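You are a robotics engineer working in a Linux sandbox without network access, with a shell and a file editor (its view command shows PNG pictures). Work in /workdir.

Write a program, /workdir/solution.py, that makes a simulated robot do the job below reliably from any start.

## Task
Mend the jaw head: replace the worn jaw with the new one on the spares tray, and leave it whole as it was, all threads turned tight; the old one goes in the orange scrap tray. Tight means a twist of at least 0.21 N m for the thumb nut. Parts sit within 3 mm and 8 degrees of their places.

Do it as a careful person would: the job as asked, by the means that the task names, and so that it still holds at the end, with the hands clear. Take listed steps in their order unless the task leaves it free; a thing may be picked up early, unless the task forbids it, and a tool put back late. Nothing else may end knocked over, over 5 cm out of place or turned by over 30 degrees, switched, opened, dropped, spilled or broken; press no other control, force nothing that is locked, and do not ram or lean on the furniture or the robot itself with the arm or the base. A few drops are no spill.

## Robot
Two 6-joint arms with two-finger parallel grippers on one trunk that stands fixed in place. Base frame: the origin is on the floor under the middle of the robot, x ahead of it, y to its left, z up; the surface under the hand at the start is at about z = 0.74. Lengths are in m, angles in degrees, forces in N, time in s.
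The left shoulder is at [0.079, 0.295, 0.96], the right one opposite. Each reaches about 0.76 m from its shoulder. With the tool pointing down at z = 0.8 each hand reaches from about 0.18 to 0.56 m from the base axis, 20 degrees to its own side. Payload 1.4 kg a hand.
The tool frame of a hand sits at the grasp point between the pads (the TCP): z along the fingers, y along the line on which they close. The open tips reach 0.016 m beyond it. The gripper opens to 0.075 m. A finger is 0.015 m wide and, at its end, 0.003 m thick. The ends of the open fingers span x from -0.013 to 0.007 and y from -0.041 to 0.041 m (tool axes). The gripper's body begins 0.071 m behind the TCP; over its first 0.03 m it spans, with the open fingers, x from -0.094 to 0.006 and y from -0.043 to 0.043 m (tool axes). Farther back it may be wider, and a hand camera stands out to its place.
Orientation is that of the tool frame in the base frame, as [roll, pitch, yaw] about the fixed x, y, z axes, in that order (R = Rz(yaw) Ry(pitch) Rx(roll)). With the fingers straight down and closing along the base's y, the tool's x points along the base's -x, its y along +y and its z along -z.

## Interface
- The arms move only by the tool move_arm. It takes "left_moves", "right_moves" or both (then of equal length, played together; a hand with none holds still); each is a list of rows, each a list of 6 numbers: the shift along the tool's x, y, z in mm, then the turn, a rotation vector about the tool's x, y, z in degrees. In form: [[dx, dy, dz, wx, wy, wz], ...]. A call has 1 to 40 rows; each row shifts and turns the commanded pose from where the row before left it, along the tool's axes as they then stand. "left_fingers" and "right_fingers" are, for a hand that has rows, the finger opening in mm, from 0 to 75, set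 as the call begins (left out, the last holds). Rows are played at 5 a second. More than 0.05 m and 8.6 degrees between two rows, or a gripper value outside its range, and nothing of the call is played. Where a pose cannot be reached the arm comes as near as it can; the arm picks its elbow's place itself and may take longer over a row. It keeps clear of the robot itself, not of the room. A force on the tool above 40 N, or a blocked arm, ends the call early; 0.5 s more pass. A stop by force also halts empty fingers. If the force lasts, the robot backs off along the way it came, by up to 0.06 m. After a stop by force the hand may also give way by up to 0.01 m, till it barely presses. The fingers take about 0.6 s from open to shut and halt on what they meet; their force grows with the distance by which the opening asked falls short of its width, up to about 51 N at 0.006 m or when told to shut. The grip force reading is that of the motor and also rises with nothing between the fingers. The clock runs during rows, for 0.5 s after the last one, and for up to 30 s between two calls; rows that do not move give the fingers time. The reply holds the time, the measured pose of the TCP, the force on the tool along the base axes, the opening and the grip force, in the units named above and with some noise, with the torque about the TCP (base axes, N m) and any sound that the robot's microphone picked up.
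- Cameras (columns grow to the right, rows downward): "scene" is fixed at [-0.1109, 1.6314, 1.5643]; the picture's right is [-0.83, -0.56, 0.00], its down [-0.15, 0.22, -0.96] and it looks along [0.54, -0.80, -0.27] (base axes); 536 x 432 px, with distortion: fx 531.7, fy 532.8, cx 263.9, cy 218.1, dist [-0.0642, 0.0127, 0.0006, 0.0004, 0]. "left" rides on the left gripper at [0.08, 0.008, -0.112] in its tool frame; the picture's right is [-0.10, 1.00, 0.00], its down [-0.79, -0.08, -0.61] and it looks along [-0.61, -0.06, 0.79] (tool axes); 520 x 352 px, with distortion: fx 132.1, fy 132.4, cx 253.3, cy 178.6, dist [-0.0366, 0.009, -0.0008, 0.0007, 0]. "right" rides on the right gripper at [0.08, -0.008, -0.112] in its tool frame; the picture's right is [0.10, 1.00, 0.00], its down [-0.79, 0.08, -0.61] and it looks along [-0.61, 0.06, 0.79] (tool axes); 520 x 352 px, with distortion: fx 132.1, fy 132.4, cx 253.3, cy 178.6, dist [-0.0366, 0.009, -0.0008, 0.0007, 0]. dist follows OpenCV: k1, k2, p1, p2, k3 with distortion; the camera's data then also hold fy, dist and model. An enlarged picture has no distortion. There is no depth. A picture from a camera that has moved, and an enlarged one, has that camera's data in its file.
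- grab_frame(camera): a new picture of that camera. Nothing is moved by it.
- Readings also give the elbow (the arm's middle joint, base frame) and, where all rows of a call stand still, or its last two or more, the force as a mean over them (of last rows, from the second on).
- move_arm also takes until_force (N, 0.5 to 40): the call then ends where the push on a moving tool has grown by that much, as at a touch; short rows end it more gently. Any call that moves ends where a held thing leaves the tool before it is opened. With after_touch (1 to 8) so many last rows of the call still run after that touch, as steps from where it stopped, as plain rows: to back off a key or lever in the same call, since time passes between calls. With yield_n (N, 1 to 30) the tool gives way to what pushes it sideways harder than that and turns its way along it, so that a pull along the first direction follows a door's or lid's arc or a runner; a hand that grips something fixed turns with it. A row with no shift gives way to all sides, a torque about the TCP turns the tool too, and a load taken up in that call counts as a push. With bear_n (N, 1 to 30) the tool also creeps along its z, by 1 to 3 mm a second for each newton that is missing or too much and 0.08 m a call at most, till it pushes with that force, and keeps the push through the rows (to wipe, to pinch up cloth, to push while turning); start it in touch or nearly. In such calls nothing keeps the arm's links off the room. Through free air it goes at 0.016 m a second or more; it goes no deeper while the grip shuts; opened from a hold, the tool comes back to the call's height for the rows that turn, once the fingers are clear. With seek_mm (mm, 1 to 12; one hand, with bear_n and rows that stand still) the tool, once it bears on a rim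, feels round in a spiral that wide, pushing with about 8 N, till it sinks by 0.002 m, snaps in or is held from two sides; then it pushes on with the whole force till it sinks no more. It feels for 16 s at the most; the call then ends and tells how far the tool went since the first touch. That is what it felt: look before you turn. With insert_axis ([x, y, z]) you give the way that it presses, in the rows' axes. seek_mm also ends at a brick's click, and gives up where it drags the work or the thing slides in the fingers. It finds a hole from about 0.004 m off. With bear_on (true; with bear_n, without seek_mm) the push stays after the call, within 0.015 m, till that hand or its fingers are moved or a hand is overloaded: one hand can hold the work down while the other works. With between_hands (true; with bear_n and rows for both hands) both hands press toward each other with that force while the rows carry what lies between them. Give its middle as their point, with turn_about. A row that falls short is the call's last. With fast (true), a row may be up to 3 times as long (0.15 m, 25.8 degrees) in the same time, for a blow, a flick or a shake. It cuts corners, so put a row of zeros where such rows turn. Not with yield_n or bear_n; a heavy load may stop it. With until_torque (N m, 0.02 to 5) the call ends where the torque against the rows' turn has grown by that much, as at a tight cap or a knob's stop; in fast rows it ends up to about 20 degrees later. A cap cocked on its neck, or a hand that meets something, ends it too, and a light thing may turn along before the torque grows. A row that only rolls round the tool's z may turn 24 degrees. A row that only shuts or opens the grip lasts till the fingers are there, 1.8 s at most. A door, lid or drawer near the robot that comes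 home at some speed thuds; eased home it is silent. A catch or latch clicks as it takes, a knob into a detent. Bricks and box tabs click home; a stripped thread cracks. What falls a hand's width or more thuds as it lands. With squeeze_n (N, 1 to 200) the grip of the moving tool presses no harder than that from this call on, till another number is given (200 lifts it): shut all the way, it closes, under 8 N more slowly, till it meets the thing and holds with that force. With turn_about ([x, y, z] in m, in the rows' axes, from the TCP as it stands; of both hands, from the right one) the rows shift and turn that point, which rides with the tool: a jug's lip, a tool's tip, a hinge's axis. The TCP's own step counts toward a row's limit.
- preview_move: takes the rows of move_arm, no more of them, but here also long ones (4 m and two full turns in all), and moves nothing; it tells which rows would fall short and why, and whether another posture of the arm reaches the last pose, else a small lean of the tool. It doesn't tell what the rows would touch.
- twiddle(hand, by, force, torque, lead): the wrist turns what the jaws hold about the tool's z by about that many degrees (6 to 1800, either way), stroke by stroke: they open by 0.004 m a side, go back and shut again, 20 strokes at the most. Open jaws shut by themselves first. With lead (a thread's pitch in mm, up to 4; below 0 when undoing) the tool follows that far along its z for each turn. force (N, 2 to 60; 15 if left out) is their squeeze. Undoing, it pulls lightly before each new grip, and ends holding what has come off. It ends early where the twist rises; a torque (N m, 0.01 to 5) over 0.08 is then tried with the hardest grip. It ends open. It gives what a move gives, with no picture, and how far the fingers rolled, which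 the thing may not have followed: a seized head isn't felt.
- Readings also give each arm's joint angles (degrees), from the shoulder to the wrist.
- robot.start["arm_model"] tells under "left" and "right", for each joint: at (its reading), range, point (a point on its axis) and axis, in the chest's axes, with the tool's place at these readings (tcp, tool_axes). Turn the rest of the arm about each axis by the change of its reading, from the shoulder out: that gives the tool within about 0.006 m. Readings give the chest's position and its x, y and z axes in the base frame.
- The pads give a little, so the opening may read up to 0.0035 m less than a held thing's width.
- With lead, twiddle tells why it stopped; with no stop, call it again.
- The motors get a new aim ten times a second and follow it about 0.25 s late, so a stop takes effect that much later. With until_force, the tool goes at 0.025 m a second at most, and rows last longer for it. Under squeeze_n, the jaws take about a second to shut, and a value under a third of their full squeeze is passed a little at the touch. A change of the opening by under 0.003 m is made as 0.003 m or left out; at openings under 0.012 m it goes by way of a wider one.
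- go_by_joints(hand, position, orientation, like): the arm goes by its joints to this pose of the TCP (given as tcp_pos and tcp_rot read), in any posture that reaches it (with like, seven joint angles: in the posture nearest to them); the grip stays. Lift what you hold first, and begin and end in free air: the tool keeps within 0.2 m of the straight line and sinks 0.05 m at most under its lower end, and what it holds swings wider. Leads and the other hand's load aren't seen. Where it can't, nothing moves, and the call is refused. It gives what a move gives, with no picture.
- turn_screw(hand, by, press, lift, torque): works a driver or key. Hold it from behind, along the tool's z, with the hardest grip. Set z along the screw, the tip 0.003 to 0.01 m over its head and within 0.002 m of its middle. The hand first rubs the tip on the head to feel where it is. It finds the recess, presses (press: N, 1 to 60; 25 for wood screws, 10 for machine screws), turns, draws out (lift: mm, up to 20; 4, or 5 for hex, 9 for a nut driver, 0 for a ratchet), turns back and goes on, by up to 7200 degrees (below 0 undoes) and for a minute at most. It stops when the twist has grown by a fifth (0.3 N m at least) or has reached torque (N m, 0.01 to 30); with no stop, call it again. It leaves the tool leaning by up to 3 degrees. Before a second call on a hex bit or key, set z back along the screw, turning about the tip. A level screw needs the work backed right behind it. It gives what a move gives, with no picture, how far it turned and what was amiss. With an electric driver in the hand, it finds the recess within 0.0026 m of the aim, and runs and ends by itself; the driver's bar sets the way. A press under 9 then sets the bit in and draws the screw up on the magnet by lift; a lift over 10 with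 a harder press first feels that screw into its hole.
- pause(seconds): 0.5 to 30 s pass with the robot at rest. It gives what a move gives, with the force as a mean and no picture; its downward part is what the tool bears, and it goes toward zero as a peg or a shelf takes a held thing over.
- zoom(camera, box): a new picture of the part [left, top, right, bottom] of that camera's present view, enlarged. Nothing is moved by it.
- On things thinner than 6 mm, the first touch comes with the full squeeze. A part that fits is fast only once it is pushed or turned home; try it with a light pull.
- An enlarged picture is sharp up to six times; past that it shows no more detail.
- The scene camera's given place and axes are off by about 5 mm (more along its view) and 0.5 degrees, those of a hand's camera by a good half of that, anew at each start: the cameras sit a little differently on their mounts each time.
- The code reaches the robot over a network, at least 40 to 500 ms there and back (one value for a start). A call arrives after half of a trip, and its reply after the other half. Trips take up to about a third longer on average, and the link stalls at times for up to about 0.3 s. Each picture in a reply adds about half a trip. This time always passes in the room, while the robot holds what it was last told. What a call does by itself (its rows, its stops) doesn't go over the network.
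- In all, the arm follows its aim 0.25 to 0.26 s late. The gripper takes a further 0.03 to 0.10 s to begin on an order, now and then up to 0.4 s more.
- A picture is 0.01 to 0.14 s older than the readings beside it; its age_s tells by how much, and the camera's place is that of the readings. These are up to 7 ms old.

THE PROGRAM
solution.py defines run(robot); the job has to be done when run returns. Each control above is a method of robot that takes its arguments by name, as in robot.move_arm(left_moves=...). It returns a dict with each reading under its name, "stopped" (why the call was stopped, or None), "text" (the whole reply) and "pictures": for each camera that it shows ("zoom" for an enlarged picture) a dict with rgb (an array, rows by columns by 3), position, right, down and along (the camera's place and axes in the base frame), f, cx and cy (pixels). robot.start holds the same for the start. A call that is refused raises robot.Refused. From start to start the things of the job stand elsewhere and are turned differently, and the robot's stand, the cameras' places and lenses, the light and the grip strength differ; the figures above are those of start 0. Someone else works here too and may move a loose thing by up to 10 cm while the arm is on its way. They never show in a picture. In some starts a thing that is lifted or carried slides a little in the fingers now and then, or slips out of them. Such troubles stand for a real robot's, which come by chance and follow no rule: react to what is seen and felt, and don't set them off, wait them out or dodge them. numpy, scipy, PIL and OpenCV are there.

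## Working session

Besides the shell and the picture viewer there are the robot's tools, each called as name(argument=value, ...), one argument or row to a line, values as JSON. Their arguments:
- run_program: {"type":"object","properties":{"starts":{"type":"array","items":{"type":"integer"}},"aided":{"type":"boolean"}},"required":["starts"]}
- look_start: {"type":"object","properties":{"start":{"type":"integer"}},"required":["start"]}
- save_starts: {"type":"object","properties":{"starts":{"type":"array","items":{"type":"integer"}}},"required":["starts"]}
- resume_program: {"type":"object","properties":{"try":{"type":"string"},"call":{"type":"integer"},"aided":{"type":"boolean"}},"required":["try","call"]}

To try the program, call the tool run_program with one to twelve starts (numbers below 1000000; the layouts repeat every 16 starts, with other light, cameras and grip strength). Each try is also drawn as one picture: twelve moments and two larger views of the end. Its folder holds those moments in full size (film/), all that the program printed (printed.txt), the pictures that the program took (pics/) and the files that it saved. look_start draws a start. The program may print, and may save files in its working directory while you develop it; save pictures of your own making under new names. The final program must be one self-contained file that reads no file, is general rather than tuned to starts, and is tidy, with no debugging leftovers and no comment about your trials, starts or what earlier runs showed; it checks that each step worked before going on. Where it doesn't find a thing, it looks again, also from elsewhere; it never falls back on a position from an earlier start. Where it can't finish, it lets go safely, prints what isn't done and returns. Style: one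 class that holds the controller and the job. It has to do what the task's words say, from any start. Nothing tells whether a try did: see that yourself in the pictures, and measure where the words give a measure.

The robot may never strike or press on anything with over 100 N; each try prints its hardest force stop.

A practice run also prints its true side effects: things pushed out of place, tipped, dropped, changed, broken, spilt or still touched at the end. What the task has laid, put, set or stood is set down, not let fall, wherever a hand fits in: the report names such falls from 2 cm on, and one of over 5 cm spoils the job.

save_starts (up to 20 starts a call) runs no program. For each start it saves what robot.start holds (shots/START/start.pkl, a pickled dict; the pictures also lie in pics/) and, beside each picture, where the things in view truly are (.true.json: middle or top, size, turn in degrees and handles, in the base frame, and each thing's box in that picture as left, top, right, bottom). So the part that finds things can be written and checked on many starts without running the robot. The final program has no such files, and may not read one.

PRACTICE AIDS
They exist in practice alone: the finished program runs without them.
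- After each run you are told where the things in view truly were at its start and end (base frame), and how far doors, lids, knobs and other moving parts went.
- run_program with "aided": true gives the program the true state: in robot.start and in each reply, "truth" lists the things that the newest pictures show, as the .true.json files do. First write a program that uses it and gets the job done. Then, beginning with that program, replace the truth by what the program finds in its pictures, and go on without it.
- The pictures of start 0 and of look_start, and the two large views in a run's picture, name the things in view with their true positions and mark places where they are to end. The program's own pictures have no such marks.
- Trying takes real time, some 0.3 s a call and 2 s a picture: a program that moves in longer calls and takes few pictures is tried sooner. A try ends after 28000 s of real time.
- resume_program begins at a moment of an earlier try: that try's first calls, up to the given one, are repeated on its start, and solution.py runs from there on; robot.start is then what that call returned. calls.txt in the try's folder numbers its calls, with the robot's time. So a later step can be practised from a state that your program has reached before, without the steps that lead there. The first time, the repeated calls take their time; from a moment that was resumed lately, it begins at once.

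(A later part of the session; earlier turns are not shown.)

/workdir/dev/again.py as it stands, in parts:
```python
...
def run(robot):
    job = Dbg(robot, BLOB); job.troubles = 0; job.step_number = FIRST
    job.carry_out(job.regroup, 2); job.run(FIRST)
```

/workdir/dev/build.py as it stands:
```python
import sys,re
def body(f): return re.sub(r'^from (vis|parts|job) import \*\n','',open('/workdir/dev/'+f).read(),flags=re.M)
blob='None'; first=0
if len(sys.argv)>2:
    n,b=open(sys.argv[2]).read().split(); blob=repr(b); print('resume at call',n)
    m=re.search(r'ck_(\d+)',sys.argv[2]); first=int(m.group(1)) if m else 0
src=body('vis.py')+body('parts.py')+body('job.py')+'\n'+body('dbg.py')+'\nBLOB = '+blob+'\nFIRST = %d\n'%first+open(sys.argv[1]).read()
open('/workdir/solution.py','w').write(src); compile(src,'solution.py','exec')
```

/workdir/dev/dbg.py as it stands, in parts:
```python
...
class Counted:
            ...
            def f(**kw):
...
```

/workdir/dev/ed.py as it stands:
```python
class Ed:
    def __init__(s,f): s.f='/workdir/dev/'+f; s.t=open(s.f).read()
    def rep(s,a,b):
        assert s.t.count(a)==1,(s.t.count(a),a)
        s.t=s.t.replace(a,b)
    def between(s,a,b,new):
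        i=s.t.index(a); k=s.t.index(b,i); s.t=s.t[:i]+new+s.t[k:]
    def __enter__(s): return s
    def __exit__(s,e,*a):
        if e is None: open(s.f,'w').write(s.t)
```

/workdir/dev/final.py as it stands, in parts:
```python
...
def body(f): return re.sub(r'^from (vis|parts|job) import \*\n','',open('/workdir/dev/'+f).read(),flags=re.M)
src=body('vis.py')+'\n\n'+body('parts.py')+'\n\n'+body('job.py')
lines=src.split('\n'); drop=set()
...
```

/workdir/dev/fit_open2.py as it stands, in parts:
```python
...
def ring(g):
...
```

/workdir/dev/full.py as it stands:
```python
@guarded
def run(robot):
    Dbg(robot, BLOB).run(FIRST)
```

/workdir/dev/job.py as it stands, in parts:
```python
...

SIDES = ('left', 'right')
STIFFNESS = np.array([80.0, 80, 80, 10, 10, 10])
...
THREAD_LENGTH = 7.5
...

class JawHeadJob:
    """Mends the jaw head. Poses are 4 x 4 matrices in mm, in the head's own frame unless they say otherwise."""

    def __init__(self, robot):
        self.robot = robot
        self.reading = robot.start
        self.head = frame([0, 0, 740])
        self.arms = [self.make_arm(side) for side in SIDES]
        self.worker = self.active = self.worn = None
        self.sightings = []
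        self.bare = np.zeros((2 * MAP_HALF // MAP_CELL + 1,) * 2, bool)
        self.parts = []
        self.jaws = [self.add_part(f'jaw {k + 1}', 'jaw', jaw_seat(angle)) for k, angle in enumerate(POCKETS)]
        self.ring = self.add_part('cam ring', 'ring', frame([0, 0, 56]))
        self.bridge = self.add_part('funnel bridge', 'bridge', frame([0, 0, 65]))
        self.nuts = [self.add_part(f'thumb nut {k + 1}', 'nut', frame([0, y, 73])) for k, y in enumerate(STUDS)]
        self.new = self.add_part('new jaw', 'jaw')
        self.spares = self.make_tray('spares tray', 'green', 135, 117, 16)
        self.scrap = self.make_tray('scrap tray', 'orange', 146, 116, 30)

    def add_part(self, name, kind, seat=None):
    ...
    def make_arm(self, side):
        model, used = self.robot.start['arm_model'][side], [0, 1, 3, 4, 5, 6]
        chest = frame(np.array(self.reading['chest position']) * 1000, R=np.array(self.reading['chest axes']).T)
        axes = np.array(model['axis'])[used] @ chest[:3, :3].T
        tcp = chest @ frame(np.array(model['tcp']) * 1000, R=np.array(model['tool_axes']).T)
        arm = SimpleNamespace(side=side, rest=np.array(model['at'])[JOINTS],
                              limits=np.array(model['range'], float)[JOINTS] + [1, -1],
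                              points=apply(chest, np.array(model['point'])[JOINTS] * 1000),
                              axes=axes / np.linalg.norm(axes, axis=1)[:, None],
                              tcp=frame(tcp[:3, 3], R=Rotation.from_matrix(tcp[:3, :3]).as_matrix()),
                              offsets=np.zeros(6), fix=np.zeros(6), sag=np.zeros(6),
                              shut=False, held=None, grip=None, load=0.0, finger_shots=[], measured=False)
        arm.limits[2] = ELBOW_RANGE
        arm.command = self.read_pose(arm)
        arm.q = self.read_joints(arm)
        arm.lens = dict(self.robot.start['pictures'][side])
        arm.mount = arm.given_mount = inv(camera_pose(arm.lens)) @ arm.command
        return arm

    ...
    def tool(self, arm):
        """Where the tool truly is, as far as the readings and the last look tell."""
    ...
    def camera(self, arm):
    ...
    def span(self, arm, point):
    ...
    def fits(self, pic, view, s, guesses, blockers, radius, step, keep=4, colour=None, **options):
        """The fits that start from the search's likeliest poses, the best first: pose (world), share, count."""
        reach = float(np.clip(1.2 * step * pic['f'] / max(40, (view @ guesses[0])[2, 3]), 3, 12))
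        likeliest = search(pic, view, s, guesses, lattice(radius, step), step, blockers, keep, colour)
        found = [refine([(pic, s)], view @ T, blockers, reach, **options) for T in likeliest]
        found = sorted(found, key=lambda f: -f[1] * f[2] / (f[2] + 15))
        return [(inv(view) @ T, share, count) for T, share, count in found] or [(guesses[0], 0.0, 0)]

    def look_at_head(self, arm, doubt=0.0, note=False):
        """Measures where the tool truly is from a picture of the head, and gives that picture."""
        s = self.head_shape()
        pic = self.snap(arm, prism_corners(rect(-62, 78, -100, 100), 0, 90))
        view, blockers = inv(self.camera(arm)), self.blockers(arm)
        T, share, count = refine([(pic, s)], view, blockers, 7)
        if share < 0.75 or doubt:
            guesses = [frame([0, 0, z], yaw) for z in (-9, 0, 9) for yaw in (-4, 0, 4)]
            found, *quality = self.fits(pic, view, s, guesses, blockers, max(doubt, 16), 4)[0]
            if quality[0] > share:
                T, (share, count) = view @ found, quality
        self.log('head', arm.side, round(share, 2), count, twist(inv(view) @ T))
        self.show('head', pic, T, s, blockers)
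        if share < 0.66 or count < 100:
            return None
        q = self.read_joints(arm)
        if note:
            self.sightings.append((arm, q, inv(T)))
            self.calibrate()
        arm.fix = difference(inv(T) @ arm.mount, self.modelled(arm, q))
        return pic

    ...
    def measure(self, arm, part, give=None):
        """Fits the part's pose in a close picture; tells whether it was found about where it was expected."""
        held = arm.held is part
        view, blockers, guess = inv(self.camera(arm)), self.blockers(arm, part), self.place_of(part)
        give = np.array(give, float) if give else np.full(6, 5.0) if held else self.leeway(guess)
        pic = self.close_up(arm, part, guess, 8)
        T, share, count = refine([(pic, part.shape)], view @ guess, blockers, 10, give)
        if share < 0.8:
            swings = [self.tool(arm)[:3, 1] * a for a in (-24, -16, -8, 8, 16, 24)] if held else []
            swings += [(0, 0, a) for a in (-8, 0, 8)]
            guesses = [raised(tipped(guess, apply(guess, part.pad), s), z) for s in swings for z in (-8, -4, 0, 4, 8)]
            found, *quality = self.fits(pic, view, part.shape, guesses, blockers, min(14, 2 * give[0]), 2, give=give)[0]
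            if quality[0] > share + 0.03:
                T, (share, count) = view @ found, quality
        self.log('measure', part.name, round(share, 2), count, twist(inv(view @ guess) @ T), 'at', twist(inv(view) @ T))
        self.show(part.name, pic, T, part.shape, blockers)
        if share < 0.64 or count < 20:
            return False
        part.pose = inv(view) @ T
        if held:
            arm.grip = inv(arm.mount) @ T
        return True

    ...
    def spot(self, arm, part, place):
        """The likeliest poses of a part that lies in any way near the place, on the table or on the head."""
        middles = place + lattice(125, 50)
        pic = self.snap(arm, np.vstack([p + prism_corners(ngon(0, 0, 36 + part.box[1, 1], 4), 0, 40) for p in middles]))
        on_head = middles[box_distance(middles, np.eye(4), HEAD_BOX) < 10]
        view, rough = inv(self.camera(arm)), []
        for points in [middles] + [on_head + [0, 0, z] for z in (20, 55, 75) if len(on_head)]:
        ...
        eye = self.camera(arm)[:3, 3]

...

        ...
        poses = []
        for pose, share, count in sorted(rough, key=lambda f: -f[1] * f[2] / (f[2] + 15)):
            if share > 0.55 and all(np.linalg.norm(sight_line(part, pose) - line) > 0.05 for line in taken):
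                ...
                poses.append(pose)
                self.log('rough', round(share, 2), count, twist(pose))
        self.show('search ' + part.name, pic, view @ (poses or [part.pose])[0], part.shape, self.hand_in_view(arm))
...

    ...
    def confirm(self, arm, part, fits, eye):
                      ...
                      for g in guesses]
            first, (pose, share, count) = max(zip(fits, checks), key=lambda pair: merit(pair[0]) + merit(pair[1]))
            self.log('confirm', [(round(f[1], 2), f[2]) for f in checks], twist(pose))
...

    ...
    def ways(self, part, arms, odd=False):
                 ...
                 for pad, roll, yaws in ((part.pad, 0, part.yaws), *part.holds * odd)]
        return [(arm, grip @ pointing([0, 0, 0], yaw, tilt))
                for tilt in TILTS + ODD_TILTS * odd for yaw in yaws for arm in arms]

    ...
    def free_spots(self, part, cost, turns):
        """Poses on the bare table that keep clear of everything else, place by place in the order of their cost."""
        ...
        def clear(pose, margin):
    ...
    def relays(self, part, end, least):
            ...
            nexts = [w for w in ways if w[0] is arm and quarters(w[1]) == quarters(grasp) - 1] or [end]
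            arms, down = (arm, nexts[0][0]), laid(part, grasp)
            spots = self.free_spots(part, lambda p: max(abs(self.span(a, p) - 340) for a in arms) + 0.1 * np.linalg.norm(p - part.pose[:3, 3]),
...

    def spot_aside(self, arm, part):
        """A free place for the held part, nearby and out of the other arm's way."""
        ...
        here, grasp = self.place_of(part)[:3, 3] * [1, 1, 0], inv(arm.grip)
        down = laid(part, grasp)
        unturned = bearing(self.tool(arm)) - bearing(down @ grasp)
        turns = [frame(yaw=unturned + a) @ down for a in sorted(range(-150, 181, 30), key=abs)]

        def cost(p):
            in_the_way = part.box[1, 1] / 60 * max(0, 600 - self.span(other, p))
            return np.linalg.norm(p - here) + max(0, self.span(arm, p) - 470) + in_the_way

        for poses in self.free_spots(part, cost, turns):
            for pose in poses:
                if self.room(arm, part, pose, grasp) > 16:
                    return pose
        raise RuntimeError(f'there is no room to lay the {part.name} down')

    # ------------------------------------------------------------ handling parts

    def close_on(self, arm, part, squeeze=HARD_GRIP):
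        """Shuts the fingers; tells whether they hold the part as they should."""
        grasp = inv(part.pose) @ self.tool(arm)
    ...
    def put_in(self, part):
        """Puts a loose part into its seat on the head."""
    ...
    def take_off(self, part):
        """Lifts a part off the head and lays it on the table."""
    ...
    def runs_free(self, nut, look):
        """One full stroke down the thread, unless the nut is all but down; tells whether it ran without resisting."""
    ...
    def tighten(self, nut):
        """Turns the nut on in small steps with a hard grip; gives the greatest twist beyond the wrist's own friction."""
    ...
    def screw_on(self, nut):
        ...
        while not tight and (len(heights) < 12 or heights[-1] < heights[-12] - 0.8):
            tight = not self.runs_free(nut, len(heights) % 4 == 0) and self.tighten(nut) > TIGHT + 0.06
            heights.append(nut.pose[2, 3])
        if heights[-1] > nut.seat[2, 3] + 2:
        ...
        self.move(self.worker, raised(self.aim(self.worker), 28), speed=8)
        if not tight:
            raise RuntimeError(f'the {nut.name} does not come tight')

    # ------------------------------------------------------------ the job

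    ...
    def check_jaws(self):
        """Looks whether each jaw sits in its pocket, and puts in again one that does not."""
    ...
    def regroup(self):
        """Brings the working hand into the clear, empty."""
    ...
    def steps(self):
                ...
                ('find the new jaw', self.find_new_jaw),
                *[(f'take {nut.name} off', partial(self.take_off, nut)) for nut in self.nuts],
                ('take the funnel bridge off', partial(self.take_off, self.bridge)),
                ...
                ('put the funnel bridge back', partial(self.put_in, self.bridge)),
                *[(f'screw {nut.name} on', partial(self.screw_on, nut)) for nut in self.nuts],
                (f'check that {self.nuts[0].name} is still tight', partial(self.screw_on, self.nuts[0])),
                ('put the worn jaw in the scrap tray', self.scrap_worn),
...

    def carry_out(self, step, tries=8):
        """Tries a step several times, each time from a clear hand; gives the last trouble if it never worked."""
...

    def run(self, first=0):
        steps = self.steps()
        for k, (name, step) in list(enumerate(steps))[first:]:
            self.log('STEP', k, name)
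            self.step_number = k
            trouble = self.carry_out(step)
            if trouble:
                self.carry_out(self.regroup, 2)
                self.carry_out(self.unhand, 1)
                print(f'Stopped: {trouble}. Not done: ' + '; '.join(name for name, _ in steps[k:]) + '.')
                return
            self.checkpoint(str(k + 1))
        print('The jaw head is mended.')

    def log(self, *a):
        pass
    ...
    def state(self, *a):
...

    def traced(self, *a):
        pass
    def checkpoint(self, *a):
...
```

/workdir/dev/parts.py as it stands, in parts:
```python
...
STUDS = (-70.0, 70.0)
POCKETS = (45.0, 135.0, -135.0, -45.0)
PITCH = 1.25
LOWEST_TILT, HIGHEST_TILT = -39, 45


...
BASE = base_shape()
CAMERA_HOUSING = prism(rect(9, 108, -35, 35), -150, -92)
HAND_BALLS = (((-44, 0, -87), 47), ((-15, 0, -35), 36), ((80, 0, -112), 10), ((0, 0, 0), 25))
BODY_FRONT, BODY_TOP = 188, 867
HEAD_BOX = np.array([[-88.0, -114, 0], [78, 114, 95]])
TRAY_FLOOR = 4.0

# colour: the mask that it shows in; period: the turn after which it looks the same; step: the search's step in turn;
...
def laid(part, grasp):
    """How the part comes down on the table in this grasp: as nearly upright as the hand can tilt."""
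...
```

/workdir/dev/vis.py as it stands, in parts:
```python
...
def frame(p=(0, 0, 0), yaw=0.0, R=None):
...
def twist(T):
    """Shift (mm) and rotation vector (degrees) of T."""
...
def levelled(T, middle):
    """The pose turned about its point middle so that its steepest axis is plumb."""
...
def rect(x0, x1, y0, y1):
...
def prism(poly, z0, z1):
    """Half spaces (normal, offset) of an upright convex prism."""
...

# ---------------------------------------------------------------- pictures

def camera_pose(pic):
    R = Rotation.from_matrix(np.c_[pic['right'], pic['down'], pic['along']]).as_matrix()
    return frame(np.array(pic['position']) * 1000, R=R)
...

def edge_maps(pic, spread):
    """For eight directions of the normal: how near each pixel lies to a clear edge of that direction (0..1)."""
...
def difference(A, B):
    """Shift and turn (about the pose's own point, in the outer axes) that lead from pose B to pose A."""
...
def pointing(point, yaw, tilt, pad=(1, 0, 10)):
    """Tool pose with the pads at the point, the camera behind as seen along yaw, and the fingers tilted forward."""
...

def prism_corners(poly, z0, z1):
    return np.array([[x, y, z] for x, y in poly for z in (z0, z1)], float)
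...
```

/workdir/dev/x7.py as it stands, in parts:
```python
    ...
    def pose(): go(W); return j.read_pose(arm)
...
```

```bash
cd /workdir/dev && cat > /tmp/tidy2.py <<'E'
import sys,re; sys.path.insert(0,'.')
from ed import Ed
with Ed('job.py') as e:
    e.between("SIDES = (", "class JawHeadJob", '''# ---------------------------------------------------------------- the robot and the job

SIDES = ('left', 'right')
JOINTS = [0, 1, 3, 4, 5, 6]                             # of the seven readings, those that belong to a real joint
ELBOW_RANGE = (22, 140)                                 # short of both the stretched and the folded arm
STIFFNESS = np.array([80.0, 80, 80, 10, 10, 10])        # of the joints, N m per radian
WIGGLE = np.array([0.8, 0.7, -0.9, 1.5, 1.5, 1.5])      # degrees that shake each joint out of its friction
BODY_FRONT, BODY_TOP = 188, 867                         # the robot's own body, in the base frame
HAND_BALLS = (((-44, 0, -87), 47), ((-15, 0, -35), 36), ((80, 0, -112), 10), ((0, 0, 0), 25))
CAMERA_HOUSING = prism(rect(9, 108, -35, 35), -150, -92)

TILTS = (20, 12, 28, 4, 36, 43)                         # of the fingers in a grasp, the handiest first
ODD_TILTS = (-10, -25, -45, 51, -135, 141, -70, 110, -60, 120, -85, 95, -100, 80, -115, 65)
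AIM_SHIFTS = ((0, 0), (-1.8, 0), (0, 0), (1.8, 0), (-1, 1.5), (-1, -1.5), (-3.5, 0))
STROKES = ((10, 85), (15, 72), (20, 60), (25, 55), (28, 48), (32, 40))      # tilt and half swing round a nut
MAP_HALF, MAP_CELL = 450, 5                             # the map of the bare table
TRAVEL_HEIGHT = 135
NUT_OPENING = 42
HARD_GRIP, LIGHT_GRIP = 100, 30                         # N
TIGHT, TWIST_AIMED = 0.21, 0.34                         # N m


''')
    e.rep('''        model, used = self.robot.start['arm_model'][side], [0, 1, 3, 4, 5, 6]
''','''        """An arm's model and state. offsets: the errors of its joint readings; fix: the tool's remaining error at the
        last look; sag: how far it rests off its command; mount, grip: the tool in the camera, the part in the tool."""
        model = self.robot.start['arm_model'][side]
''')
    e.rep("np.array(model['axis'])[used]","np.array(model['axis'])[JOINTS]")
    e.rep('''        return [(arm, grip @ pointing([0, 0, 0], yaw, tilt))
                for tilt in TILTS + ODD_TILTS * odd for yaw in yaws for arm in arms]''','''        return [(arm, grip @ pointing([0, 0, 0], yaw, tilt))
                for grip, yaws in grips for tilt in TILTS + ODD_TILTS * odd for yaw in yaws for arm in arms]''')
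    e.between("            arms, down = (arm, nexts[0][0]), laid(part, grasp)", "    def spot_aside", '''            down = laid(part, grasp)

            def cost(p):
                stretch = max(abs(self.span(a, p) - 340) for a in (arm, nexts[0][0]))
                return stretch + 0.1 * np.linalg.norm(p - part.pose[:3, 3])

            def room(T):
                now = self.room(arm, part, T, grasp)
                if now < least:
                    return now
                return min(now, max(self.room(a, part, levelled(T, part.middle), g) for a, g in nexts))

            for poses in islice(self.free_spots(part, cost, [frame(yaw=a) @ down for a in range(0, 360, 10)]), 40):
                rooms = [room(T) for T in poses]
                if max(rooms) > least:
                    yield arm, taking, poses[int(np.argmax(rooms))]

''')
    e.rep("        for pose, share, count in sorted(rough, key=lambda f: -f[1] * f[2] / (f[2] + 15)):","        for pose, share, _ in sorted(rough, key=quality, reverse=True):")
    e.rep("self.log('rough', round(share, 2), count, twist(pose))","self.log('rough', round(share, 2), twist(pose))")
    e.rep("        found = sorted(found, key=lambda f: -f[1] * f[2] / (f[2] + 15))\n","        found.sort(key=quality, reverse=True)\n")
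    e.rep('''            found, *quality = self.fits(pic, view, s, guesses, blockers, max(doubt, 16), 4)[0]
            if quality[0] > share:
                T, (share, count) = view @ found, quality''','''            found = self.fits(pic, view, s, guesses, blockers, max(doubt, 16), 4)[0]
            if found[1] > share:
                T, share, count = view @ found[0], *found[1:]''')
    e.rep('''            found, *quality = self.fits(pic, view, part.shape, guesses, blockers, min(14, 2 * give[0]), 2, give=give)[0]
            if quality[0] > share + 0.03:
                T, (share, count) = view @ found, quality''','''            found = self.fits(pic, view, part.shape, guesses, blockers, min(14, 2 * give[0]), 2, give=give)[0]
            if found[1] > share + 0.03:
                T, share, count = view @ found[0], *found[1:]''')
    e.rep("first, (pose, share, count) = max(zip","first, (pose, share, _) = max(zip")
    e.between("    def carry_out(self, step", "    def log(self", '''    def carry_out(self, name, step, tries=8):
        """Tries a step several times, each time from a clear hand; tells whether it worked."""
        for attempt in range(tries):
            try:
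                if attempt:
                    self.regroup()
                step()
                return True
            except Exception as trouble:
                self.traced(trouble)
                self.log('TROUBLE', trouble)
                print(f'Trying to {name}: {trouble}.')
        return False

    def run(self):
        steps = self.steps()
        for k, (name, step) in enumerate(steps):
            self.log('STEP', k, name)
            if not self.carry_out(name, step):
                self.carry_out('clear the hand', self.regroup, 2)
                self.carry_out('let go', self.unhand, 1)
                print('Not done: ' + '; '.join(name for name, _ in steps[k:]) + '.')
                return
        print('The jaw head is mended.')

''')
    e.rep('''        if not tight:
            raise RuntimeError(f'the {nut.name} does not come tight')
''','''        if not tight:
            raise RuntimeError(f'the {nut.name} does not come tight')
        print(f'The {nut.name} is tight at {twisted:.2f} N m.')
''')
    e.rep('''            tight = not self.runs_free(nut, len(heights) % 4 == 0) and self.tighten(nut) > TIGHT + 0.06
''','''            twisted = 0.0 if self.runs_free(nut, len(heights) % 4 == 0) else self.tighten(nut)
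            tight = twisted > TIGHT + 0.06
''')
    e.rep("f'thumb nut {k + 1}', 'nut', frame([0, y, 73])) for k, y in enumerate(STUDS)]","f'{side} thumb nut', 'nut', frame([0, y, 73])) for side, y in zip(SIDES[::-1], STUDS)]")
    e.rep("f'take {nut.name} off'","f'take the {nut.name} off'")
    e.rep("f'screw {nut.name} on'","f'screw the {nut.name} on'")
    e.rep("f'check that {self.nuts[0].name} is still tight'","f'check that the {self.nuts[0].name} is still tight'")
with Ed('parts.py') as e:
    e.rep('''CAMERA_HOUSING = prism(rect(9, 108, -35, 35), -150, -92)
HAND_BALLS = (((-44, 0, -87), 47), ((-15, 0, -35), 36), ((80, 0, -112), 10), ((0, 0, 0), 25))
BODY_FRONT, BODY_TOP = 188, 867
HEAD_BOX = np.array([[-88.0, -114, 0], [78, 114, 95]])
TRAY_FLOOR = 4.0
''','')
    e.rep('''PITCH = 1.25
''','''PITCH, THREAD_LENGTH = 1.25, 7.5
HEAD_BOX = np.array([[-88.0, -114, 0], [78, 114, 95]])
TRAY_FLOOR = 4.0
''')
with Ed('vis.py') as e:
    e.rep('''def edge_maps(''','''def quality(fit):
    """A fit's share, discounted where it rests on few samples."""
    return fit[1] * fit[2] / (fit[2] + 15)

def edge_maps(''')
    e.t='''"""Mends the jaw head: takes it apart, swaps the worn jaw for the spare one, rebuilds it and scraps the old jaw.

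The hand cameras fit edge models of the parts. Looks at the head also give the errors of each arm and of its camera.
A part that has been moved or has slipped out of the fingers is searched for and taken up again.
"""
'''+e.t
    t=re.sub(r'\n\n+(def |# -----)',r'\n\n\n\1',e.t)
    e.t=re.sub(r'(# -----[^\n]*)\n\n\n',r'\1\n\n',t)
with Ed('dbg.py') as e:
    e.rep('''    def traced(self''','''    def run(self, first=0):
        steps = self.steps()
        def wrapped(k, f):
            def g(): self.step_number = k; f(); self.checkpoint(str(k + 1))
            return g
        self.steps = None; del self.steps
        listed = [(n, wrapped(k, f)) for k, (n, f) in enumerate(steps)]
        self.log('FIRST', first)
        for k, (name, step) in list(enumerate(listed))[first:]:
            self.log('STEP', k, name); self.step_number = k
            if not self.carry_out(name, step):
                self.carry_out('clear the hand', self.regroup, 2); self.carry_out('let go', self.unhand, 1)
                print('Not done:', name); return
        print('The jaw head is mended.')
    def traced(self''')
    e.rep("        self.steps = None; del self.steps\n","")
with Ed('again.py') as e:
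    e.rep("job.carry_out(job.regroup, 2)","job.carry_out('regroup', job.regroup, 2)")
E
python3 /tmp/tidy2.py && python3 final.py /tmp/final.py && awk 'length>120{print FNR": "$0}' /tmp/final.py; sed -n 1,40p /tmp/final.py
```

```text
1827 lines; over 130: 0 over 120: 2 max 121
668:         self.nuts = [self.add_part(f'{side} thumb nut', 'nut', frame([0, y, 73])) for side, y in zip(SIDES[::-1], STUDS)]
1668:         """Turns the nut on in small steps with a hard grip; gives the greatest twist beyond the wrist's own friction."""
"""Mends the jaw head: takes it apart, swaps the worn jaw for the spare one, rebuilds it and scraps the old jaw.

The hand cameras fit edge models of the parts. Looks at the head also give the errors of each arm and of its camera.
A part that has been moved or has slipped out of the fingers is searched for and taken up again.
"""
from functools import lru_cache, partial
from itertools import islice
from types import SimpleNamespace

import cv2
import numpy as np
from scipy.optimize import least_squares
from scipy.spatial import ConvexHull
from scipy.spatial.transform import Rotation


# ---------------------------------------------------------------- rigid motions (4 x 4, mm)

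def frame(p=(0, 0, 0), yaw=0.0, R=None):
    c, s = np.cos(np.radians(yaw)), np.sin(np.radians(yaw))
    T = np.array([[c, -s, 0, p[0]], [s, c, 0, p[1]], [0, 0, 1, p[2]], [0, 0, 0, 1]], float)
    if R is not None:
        T[:3, :3] = R
    return T


def turn(rotvec):
    return frame(R=cv2.Rodrigues(np.radians(np.array(rotvec, float)))[0])


def inv(T):
    return frame(-T[:3, :3].T @ T[:3, 3], R=T[:3, :3].T)


def apply(T, points):
    return np.asarray(points, float) @ T[:3, :3].T + T[:3, 3]


def twist(T):
    """Shift (mm) and rotation vector (degrees) of T."""
```

```bash
cd /workdir/dev && cat > /tmp/tidy3.py <<'E'
import sys,re; sys.path.insert(0,'.')
from ed import Ed
def doc(e,name,text):
    m=list(re.finditer(r'^( *)def %s\(.*\):\n'%name,e.t,flags=re.M)); assert len(m)==1,(name,len(m)); m=m[0]
    assert not e.t[m.end():].lstrip().startswith('"""'),name
    e.t=e.t[:m.end()]+m.group(1)+'    """'+text+'"""\n'+e.t[m.end():]
with Ed('job.py') as e:
    e.rep("        self.nuts = [self.add_part(f'{side} thumb nut', 'nut', frame([0, y, 73])) for side, y in zip(SIDES[::-1], STUDS)]",
          "        self.nuts = [self.add_part(f'{side} thumb nut', 'nut', frame([0, y, 73]))\n                     for side, y in zip(('right', 'left'), STUDS)]")
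    e.rep("gives the greatest twist beyond the wrist's own friction.","gives the greatest twist beyond the wrist's friction.")
    for n,t in dict(
        modelled="Where the arm's model puts the tool at these readings.",
        lag="How far the tool is off its aim; it grows when the hand presses or pulls on something.",
        azimuth="The direction of a point as seen from the arm's shoulder.",
        span="The level distance of a point from the arm's shoulder.",
        lose="Marks the part as one to search for, and gives the error that tells why.",
        close_up="An enlarged picture of the part at this pose.",
        survey="Finds the head, gives the work on it to the nearer arm, and finds both trays.",
        note_found="Takes the pose as the part's own; a nut that stands straight on its stud counts as seated.",
        let_go="Notes that the hand no longer holds its part, and gives that part.",
        sight="Looks again where the hand is in relation to the part; tells whether the part was seen.",
        release="Eases the push, opens the fingers and lifts them clear.",
        reach_for="Brings the open fingers over the nut on its stud.",
        lift_out_worn="Takes the worn jaw out: into the scrap tray if one carry reaches that, and else onto the table.",
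        scrap_worn="Makes sure that the worn jaw has been set down in the scrap tray.",
        run="Does the steps in their order; at one that cannot be done it lets go and tells what is left.",
        ).items(): doc(e,n,t)
with Ed('vis.py') as e:
    for n,t in dict(
        frame="The pose at p that is turned by yaw about z, or else as the matrix R says.",
        lean="The angle between the pose's z and the vertical.",
        loop="Edge samples round a level polygon.",
        uprights="Edge samples up the corners of a prism.",
        circle="Edge samples round a level circle.",
        nudged="The pose changed by a difference.",
        box_of="The lowest and the highest corner of a shape that stands on z = 0.",
        ).items(): doc(e,n,t)
    # the last three helpers belong with the shapes
    i=e.t.index('def prism_corners'); tail=e.t[i:]; e.t=e.t[:i].rstrip()+'\n'
    e.rep('# ---------------------------------------------------------------- pictures', tail.rstrip()+'\n\n\n# ---------------------------------------------------------------- pictures')
with Ed('parts.py') as e:
    for n,t in dict(
        hull="Half spaces (normal, offset) of the convex hull of the points.",
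        base_shape="What stays on the table: the bolted plate with its posts, studs and pockets.",
        alike="Whether two poses of the part are all but the same.",
        width_in="The part's width between the fingers in this grasp.",
        ).items(): doc(e,n,t)
    e.rep("LOWEST_TILT, HIGHEST_TILT = -39, 45\n","LOWEST_TILT, HIGHEST_TILT = -39, 45     # of the fingers that set a part down on the table\n")
E
python3 /tmp/tidy3.py && python3 final.py /tmp/final.py && sed -n '/^# ---.* the parts/,/^def hull/p;/^BASE = /,/^KINDS/p;/^# ---.*the robot and the job/,/# ---.* readings/p' /tmp/final.py; sed -n '/def screw_on/,$p' /tmp/final.py; cd /workdir; timeout 500 python3 dev/plansim.py runs/024_start37/ck_2.txt runs/023_start35/ck_2.txt
```

```text
1854 lines; over 130: 0 over 120: 0 max 120
# ---------------------------------------------------------------- the parts (mm, each standing on z = 0)

STUDS = (-70.0, 70.0)
POCKETS = (45.0, 135.0, -135.0, -45.0)
PITCH, THREAD_LENGTH = 1.25, 7.5
HEAD_BOX = np.array([[-88.0, -114, 0], [78, 114, 95]])
TRAY_FLOOR = 4.0
LOWEST_TILT, HIGHEST_TILT = -39, 45     # of the fingers that set a part down on the table


def hull(points):
BASE = base_shape()

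# colour: the mask that it shows in; period: the turn after which it looks the same; step: the search's step in turn;
# falls: the turns after which it can lie flat when it has fallen over; steepest: how far it may lean against a thing;
# pad: where the fingers take it; yaws: from which sides they put it in; holds: other grips (pad, roll, yaws);
# widths: along its axes; weight (N) and its middle; entry: how far it slides down to its seat.
KINDS = dict(
# ---------------------------------------------------------------- the robot and the job

SIDES = ('left', 'right')
JOINTS = [0, 1, 3, 4, 5, 6]                             # of the seven readings, those that belong to a real joint
ELBOW_RANGE = (22, 140)                                 # short of both the stretched and the folded arm
STIFFNESS = np.array([80.0, 80, 80, 10, 10, 10])        # of the joints, N m per radian
WIGGLE = np.array([0.8, 0.7, -0.9, 1.5, 1.5, 1.5])      # degrees that shake each joint out of its friction
BODY_FRONT, BODY_TOP = 188, 867                         # the robot's own body, in the base frame
HAND_BALLS = (((-44, 0, -87), 47), ((-15, 0, -35), 36), ((80, 0, -112), 10), ((0, 0, 0), 25))
CAMERA_HOUSING = prism(rect(9, 108, -35, 35), -150, -92)

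TILTS = (20, 12, 28, 4, 36, 43)                         # of the fingers in a grasp, the handiest first
ODD_TILTS = (-10, -25, -45, 51, -135, 141, -70, 110, -60, 120, -85, 95, -100, 80, -115, 65)
AIM_SHIFTS = ((0, 0), (-1.8, 0), (0, 0), (1.8, 0), (-1, 1.5), (-1, -1.5), (-3.5, 0))
STROKES = ((10, 85), (15, 72), (20, 60), (25, 55), (28, 48), (32, 40))      # tilt and half swing round a nut
MAP_HALF, MAP_CELL = 450, 5                             # the map of the bare table
TRAVEL_HEIGHT = 135
NUT_OPENING = 42
HARD_GRIP, LIGHT_GRIP = 100, 30                         # N
TIGHT, TWIST_AIMED = 0.21, 0.34                         # N m


class JawHeadJob:
    """Mends the jaw head. Poses are 4 x 4 matrices in mm, in the head's own frame unless they say otherwise."""

    def __init__(self, robot):
        self.robot = robot
        self.reading = robot.start
        self.head = frame([0, 0, 740])
        self.arms = [self.make_arm(side) for side in SIDES]
        self.worker = self.active = self.worn = None
        self.sightings = []
        self.bare = np.zeros((2 * MAP_HALF // MAP_CELL + 1,) * 2, bool)
        self.parts = []
        self.jaws = [self.add_part(f'jaw {k + 1}', 'jaw', jaw_seat(angle)) for k, angle in enumerate(POCKETS)]
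        self.ring = self.add_part('cam ring', 'ring', frame([0, 0, 56]))
        self.bridge = self.add_part('funnel bridge', 'bridge', frame([0, 0, 65]))
        self.nuts = [self.add_part(f'{side} thumb nut', 'nut', frame([0, y, 73]))
                     for side, y in zip(('right', 'left'), STUDS)]
        self.new = self.add_part('new jaw', 'jaw')
        self.spares = self.make_tray('spares tray', 'green', 135, 117, 16)
        self.scrap = self.make_tray('scrap tray', 'orange', 146, 116, 30)

    def add_part(self, name, kind, seat=None):
        part = SimpleNamespace(name=name, kind=kind, seat=seat, pose=seat, seated=seat is not None, lost=seat is None,
                               dropped=False, box=box_of(KINDS[kind]['shape']), **KINDS[kind])
        self.parts.append(part)
        return part

    def make_tray(self, name, colour, length, width, height):
        box = np.array([[-length / 2, -width / 2, 0], [length / 2, width / 2, height]])
        rim = shape([loop(rect(*box[:, 0] + [d, -d], *box[:, 1] + [d, -d]), height) for d in (1, 6)])
        return SimpleNamespace(name=name, colour=colour, box=box, shape=rim, pose=None, whole=False, area=2500.0)

    def make_arm(self, side):
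        """An arm's model and state. offsets: the errors of its joint readings; fix: the tool's remaining error at the
        last look; sag: how far it rests off its command; mount, grip: the tool in the camera, the part in the tool."""
        model = self.robot.start['arm_model'][side]
        chest = frame(np.array(self.reading['chest position']) * 1000, R=np.array(self.reading['chest axes']).T)
        axes = np.array(model['axis'])[JOINTS] @ chest[:3, :3].T
        tcp = chest @ frame(np.array(model['tcp']) * 1000, R=np.array(model['tool_axes']).T)
        arm = SimpleNamespace(side=side, rest=np.array(model['at'])[JOINTS],
                              limits=np.array(model['range'], float)[JOINTS] + [1, -1],
                              points=apply(chest, np.array(model['point'])[JOINTS] * 1000),
                              axes=axes / np.linalg.norm(axes, axis=1)[:, None],
                              tcp=frame(tcp[:3, 3], R=Rotation.from_matrix(tcp[:3, :3]).as_matrix()),
                              offsets=np.zeros(6), fix=np.zeros(6), sag=np.zeros(6),
                              shut=False, held=None, grip=None, load=0.0, finger_shots=[], measured=False)
        arm.limits[2] = ELBOW_RANGE
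        arm.command = self.read_pose(arm)
        arm.q = self.read_joints(arm)
        arm.lens = dict(self.robot.start['pictures'][side])
        arm.mount = arm.given_mount = inv(camera_pose(arm.lens)) @ arm.command
        return arm

    # ------------------------------------------------------------ readings
    def screw_on(self, nut):
        """Turns the nut down and tight; one that sticks or spins high up on the stud is taken off again."""
        if nut.lost:
            self.find(nut)
        if nut.seated:
            self.reach_for(nut, -1)
        else:
            self.start_thread(nut)
        heights, tight = [], False
        while not tight and (len(heights) < 12 or heights[-1] < heights[-12] - 0.8):
            twisted = 0.0 if self.runs_free(nut, len(heights) % 4 == 0) else self.tighten(nut)
            tight = twisted > TIGHT + 0.06
            heights.append(nut.pose[2, 3])
        if heights[-1] > nut.seat[2, 3] + 2:
            self.unscrew(nut)
            raise RuntimeError(f'the {nut.name} does not run down its thread')
        self.move(self.worker, raised(self.aim(self.worker), 28), speed=8)
        if not tight:
            raise RuntimeError(f'the {nut.name} does not come tight')
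        print(f'The {nut.name} is tight at {twisted:.2f} N m.')

    # ------------------------------------------------------------ the job

    def scrap_places(self):
        """Poses for a jaw on the scrap tray's floor, the middle first."""
        middle = self.scrap.pose[:3, 3]
        out = self.azimuth(min(self.arms, key=lambda arm: self.span(arm, middle)), middle)
        shifts = sorted(lattice(1, 1) * [28, 18, 0], key=np.linalg.norm)
        return [frame(apply(self.scrap.pose, d + [0, 0, TRAY_FLOOR]), out + a + b)
                for d in shifts for a in (0, 25, -25) for b in (0, 180)]

    def into_scrap_tray(self, arm, pose):
        """Sets the held jaw down in the tray, after a look from above that the tray is still there."""
        self.travel(arm, raised(pose, 75) @ inv(arm.grip))
        pic, camera = self.wide(arm), self.camera(arm)
        middle, rim = self.scrap.pose[:2, 3], self.scrap.box[1, 2]
        orange, seen, grid = plan_view(pic, camera, colours(pic)['reddish'], middle, 90, 4, rim)
        seen &= box_distance(grid, self.scrap.pose, self.scrap.box * [0.85, 0.8, 2]) == 0
        seen[seen] = ~hidden(apply(inv(camera), grid[seen]), np.zeros(3), self.blockers(arm), -2)
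        if seen.sum() < 100 or orange[seen].mean() < 0.85:
            raise RuntimeError('the scrap tray is not where it was')
        self.set_down(arm, pose)

    def lift_out_worn(self):
        """Takes the worn jaw out: into the scrap tray if one carry reaches that, and else onto the table."""
        if self.lies_on_head(self.worn):
            arm, pose, last = self.pick_for(self.worn, self.scrap_places(), self.ways(self.worn, self.arms))
            (self.into_scrap_tray if last else self.set_down)(arm, pose)

    def check_jaws(self):
        """Looks whether each jaw sits in its pocket, and puts in again one that does not."""
        arm = self.worker
        self.call_up(arm)
        unchecked = [jaw for jaw in (*self.jaws, self.new) if jaw is not self.worn]
        for stand in self.stands_over_jaws():
            if any(jaw.seated for jaw in unchecked):
                self.travel(arm, stand, settle=True, fingers=75)
                unchecked = [jaw for jaw in unchecked if not (jaw.seated and self.sits(arm, jaw, (3, 3, 3, 3, 3, 3)))]
                for jaw in (*self.jaws, self.new):
                    jaw.pose = jaw.seat if jaw.seated else jaw.pose
        for jaw in unchecked:
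            self.lose(jaw, 'is out of its pocket')
            self.put_in(jaw)

    def scrap_worn(self):
        """Makes sure that the worn jaw has been set down in the scrap tray."""
        worn, tray = self.worn, self.scrap
        for _ in range(3):
            self.find_tray(tray)
            if worn.lost:
                self.find(worn)
            in_tray = box_distance(apply(worn.pose, worn.middle), tray.pose, tray.box * [0.85, 0.8, 1]) == 0
            if in_tray and not worn.dropped:
                return
            self.into_scrap_tray(*self.fetch(worn, self.scrap_places(), self.ways(worn, self.arms)))
        raise RuntimeError('the worn jaw is not in the scrap tray')

    def regroup(self):
        """Brings the working hand into the clear, empty."""
        arm = self.active
        if arm is None:
            return
        if arm.held is not None and arm.held.seated:
            self.free_nut(arm.held, arm.held.pose[2, 3])
        if arm.held is None and arm.shut:
            self.set_fingers(arm, min(75, self.gap(arm) + 14))
        goal = self.aloft(self.tool(arm))
        if not self.clear_of_body(self.tool(arm)):
            goal = frame(self.head[0, :3] * 50) @ goal
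        self.move(arm, goal, speed=8, settle=True)
        if arm.held is not None:
            self.set_down(arm, self.spot_aside(arm, arm.held))

    def unhand(self):
        """Lowers what a hand still holds until it touches, and lets go of it."""
        for arm in self.arms:
            if arm.held is not None:
                depth = points_of(arm.held, self.place_of(arm.held))[:, 2].min() + 15
                self.move(arm, raised(self.aim(arm), -depth), speed=5, until_force=6)
                self.release(arm)

    def steps(self):
        return [('find the head and the trays', self.survey),
                ('find the new jaw', self.find_new_jaw),
                *[(f'take the {nut.name} off', partial(self.take_off, nut)) for nut in self.nuts],
                ('take the funnel bridge off', partial(self.take_off, self.bridge)),
                ('take the cam ring off', partial(self.take_off, self.ring)),
                ('tell which jaw is worn', self.tell_worn_jaw),
                ('take the worn jaw out', self.lift_out_worn),
                ('put the new jaw in', partial(self.put_in, self.new)),
                ('check that all jaws sit in their pockets', self.check_jaws),
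                ('put the cam ring back', partial(self.put_in, self.ring)),
                ('put the funnel bridge back', partial(self.put_in, self.bridge)),
                *[(f'screw the {nut.name} on', partial(self.screw_on, nut)) for nut in self.nuts],
                (f'check that the {self.nuts[0].name} is still tight', partial(self.screw_on, self.nuts[0])),
                ('put the worn jaw in the scrap tray', self.scrap_worn),
                ('draw the hands clear', lambda: self.park(self.active))]

    def carry_out(self, name, step, tries=8):
        """Tries a step several times, each time from a clear hand; tells whether it worked."""
        for attempt in range(tries):
            try:
                if attempt:
                    self.regroup()
                step()
                return True
            except Exception as trouble:
                print(f'Trying to {name}: {trouble}.')
        return False

    def run(self):
        """Does the steps in their order; at one that cannot be done it lets go and tells what is left."""
        steps = self.steps()
        for k, (name, step) in enumerate(steps):
            if not self.carry_out(name, step):
                self.carry_out('clear the hand', self.regroup, 2)
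                self.carry_out('let go', self.unhand, 1)
                print('Not done: ' + '; '.join(name for name, _ in steps[k:]) + '.')
                return
        print('The jaw head is mended.')


def run(robot):
    JawHeadJob(robot).run()
== runs/024_start37/ck_2.txt
   aside thumb nut 1 [-150.  -45.   28.] base [380.  81.] 0.1
   aside thumb nut 2 [-15. 180.  60.] base [516. 305.] 0.1
  funnel bridge left yaw 0 tilt 20 world 20 to [0. 0. 0.] lean 0 base [530. 125.] True room 34 t 0.0
   aside funnel bridge [-120.  195.  -30.] base [412. 321.] 0.1
  cam ring left yaw -80 tilt 20 world 20 to [0. 0. 0.] lean 0 base [530. 125.] True room 36 t 0.0
   aside cam ring [-250.   66.  150.] base [280. 193.] 0.1
  jaw 3 right yaw 180 tilt 36 world 36 to [ 115. -302. -168.] lean 0 base [ 644. -177.] True room 31 t 0.3
  new jaw right yaw 0 tilt 20 world 21 to [-180. -120.   90.] lean 0 base [350.   6.] False room 46 t 0.3
  new jaw left yaw 180 tilt 20 world 20 to [ -21.  -21. -135.] lean 0 base [509. 104.] True room 36 t 0.0
  cam ring left yaw -80 tilt 20 world 20 to [0. 0. 0.] lean 0 base [530. 125.] True room 16 t 0.0
  funnel bridge left yaw 0 tilt 20 world 20 to [0. 0. 0.] lean 0 base [530. 125.] True room 17 t 0.0
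  thumb nut 1 left yaw -60 tilt 25 world 25 to [  0. -70.  28.] lean 0 base [530.  55.] True room 18 t 0.0
  thumb nut 2 left yaw -60 tilt 15 world 15 to [ 0. 70. 60.] lean 0 base [531. 195.] True room 40 t 0.0
  jaw 3 right yaw 180 tilt 36 world 36 to [ 115. -302. -168.] lean 0 base [ 644. -177.] True room 35 t 0.3
== runs/023_start35/ck_2.txt
   aside thumb nut 1 [  15. -180.  136.] base [ 415. -345.] 0.1
   aside thumb nut 2 [-150.   45.  108.] base [456. -69.] 0.1
  funnel bridge right yaw 0 tilt 20 world 20 to [0. 0. 0.] lean 0 base [ 531. -206.] True room 29 t 0.0
   aside funnel bridge [-150.  -90.    0.] base [ 361. -165.] 0.1
  cam ring right yaw 80 tilt 20 world 20 to [0. 0. 0.] lean 0 base [ 531. -206.] True room 45 t 0.0
   aside cam ring [-174.  160.   60.] base [520.  30.] 0.1
  jaw 3 right yaw 180 tilt 20 world 20 to [ 118. -303. -166.] lean 0 base [ 402. -505.] True room 46 t 0.0
  new jaw right yaw 0 tilt -10 world -10 to [-240.  -45.  -10.] lean 0 base [329. -70.] False room 17 t 0.4
  new jaw right yaw 180 tilt 20 world 20 to [ -21.  -21. -135.] lean 0 base [ 501. -207.] True room 28 t 0.0
  cam ring right yaw 80 tilt 20 world 20 to [0. 0. 0.] lean 0 base [ 531. -206.] True room 31 t 0.0
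  funnel bridge right yaw 0 tilt 20 world 20 to [0. 0. 0.] lean 0 base [ 531. -206.] True room 17 t 0.0
  thumb nut 1 right yaw -100 tilt 10 world 10 to [  0. -70. 136.] lean 0 base [ 482. -256.] True room 29 t 0.0
  thumb nut 2 right yaw -30 tilt 28 world 28 to [  0.  70. 108.] lean 0 base [ 580. -157.] True room 35 t 0.0
  jaw 3 right yaw 180 tilt 20 world 20 to [ 118. -303. -166.] lean 0 base [ 402. -505.] True room 28 t 0.0
```

```bash
cd /workdir/dev && cat > /tmp/e2.py <<'E'
import sys,re; sys.path.insert(0,'.')
from ed import Ed
with Ed('job.py') as e:
    e.rep('''                ('check that all jaws sit in their pockets', self.check_jaws),
                ('put the cam ring back', partial(self.put_in, self.ring)),
''','''                ('put the cam ring back', self.put_ring_back),
''')
    e.rep('''    def scrap_worn(self):''','''    def put_ring_back(self):
        """Lays the ring over the jaws once they are seen to sit; a ring that lies askew on them comes off first."""
        self.take_off(self.ring)
        self.check_jaws()
        self.put_in(self.ring)

    def scrap_worn(self):''')
E
python3 /tmp/e2.py && python3 final.py /tmp/final.py && cd /workdir && python3 dev/build.py dev/full.py
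```

```text
1859 lines; over 130: 0 over 120: 0 max 120
```

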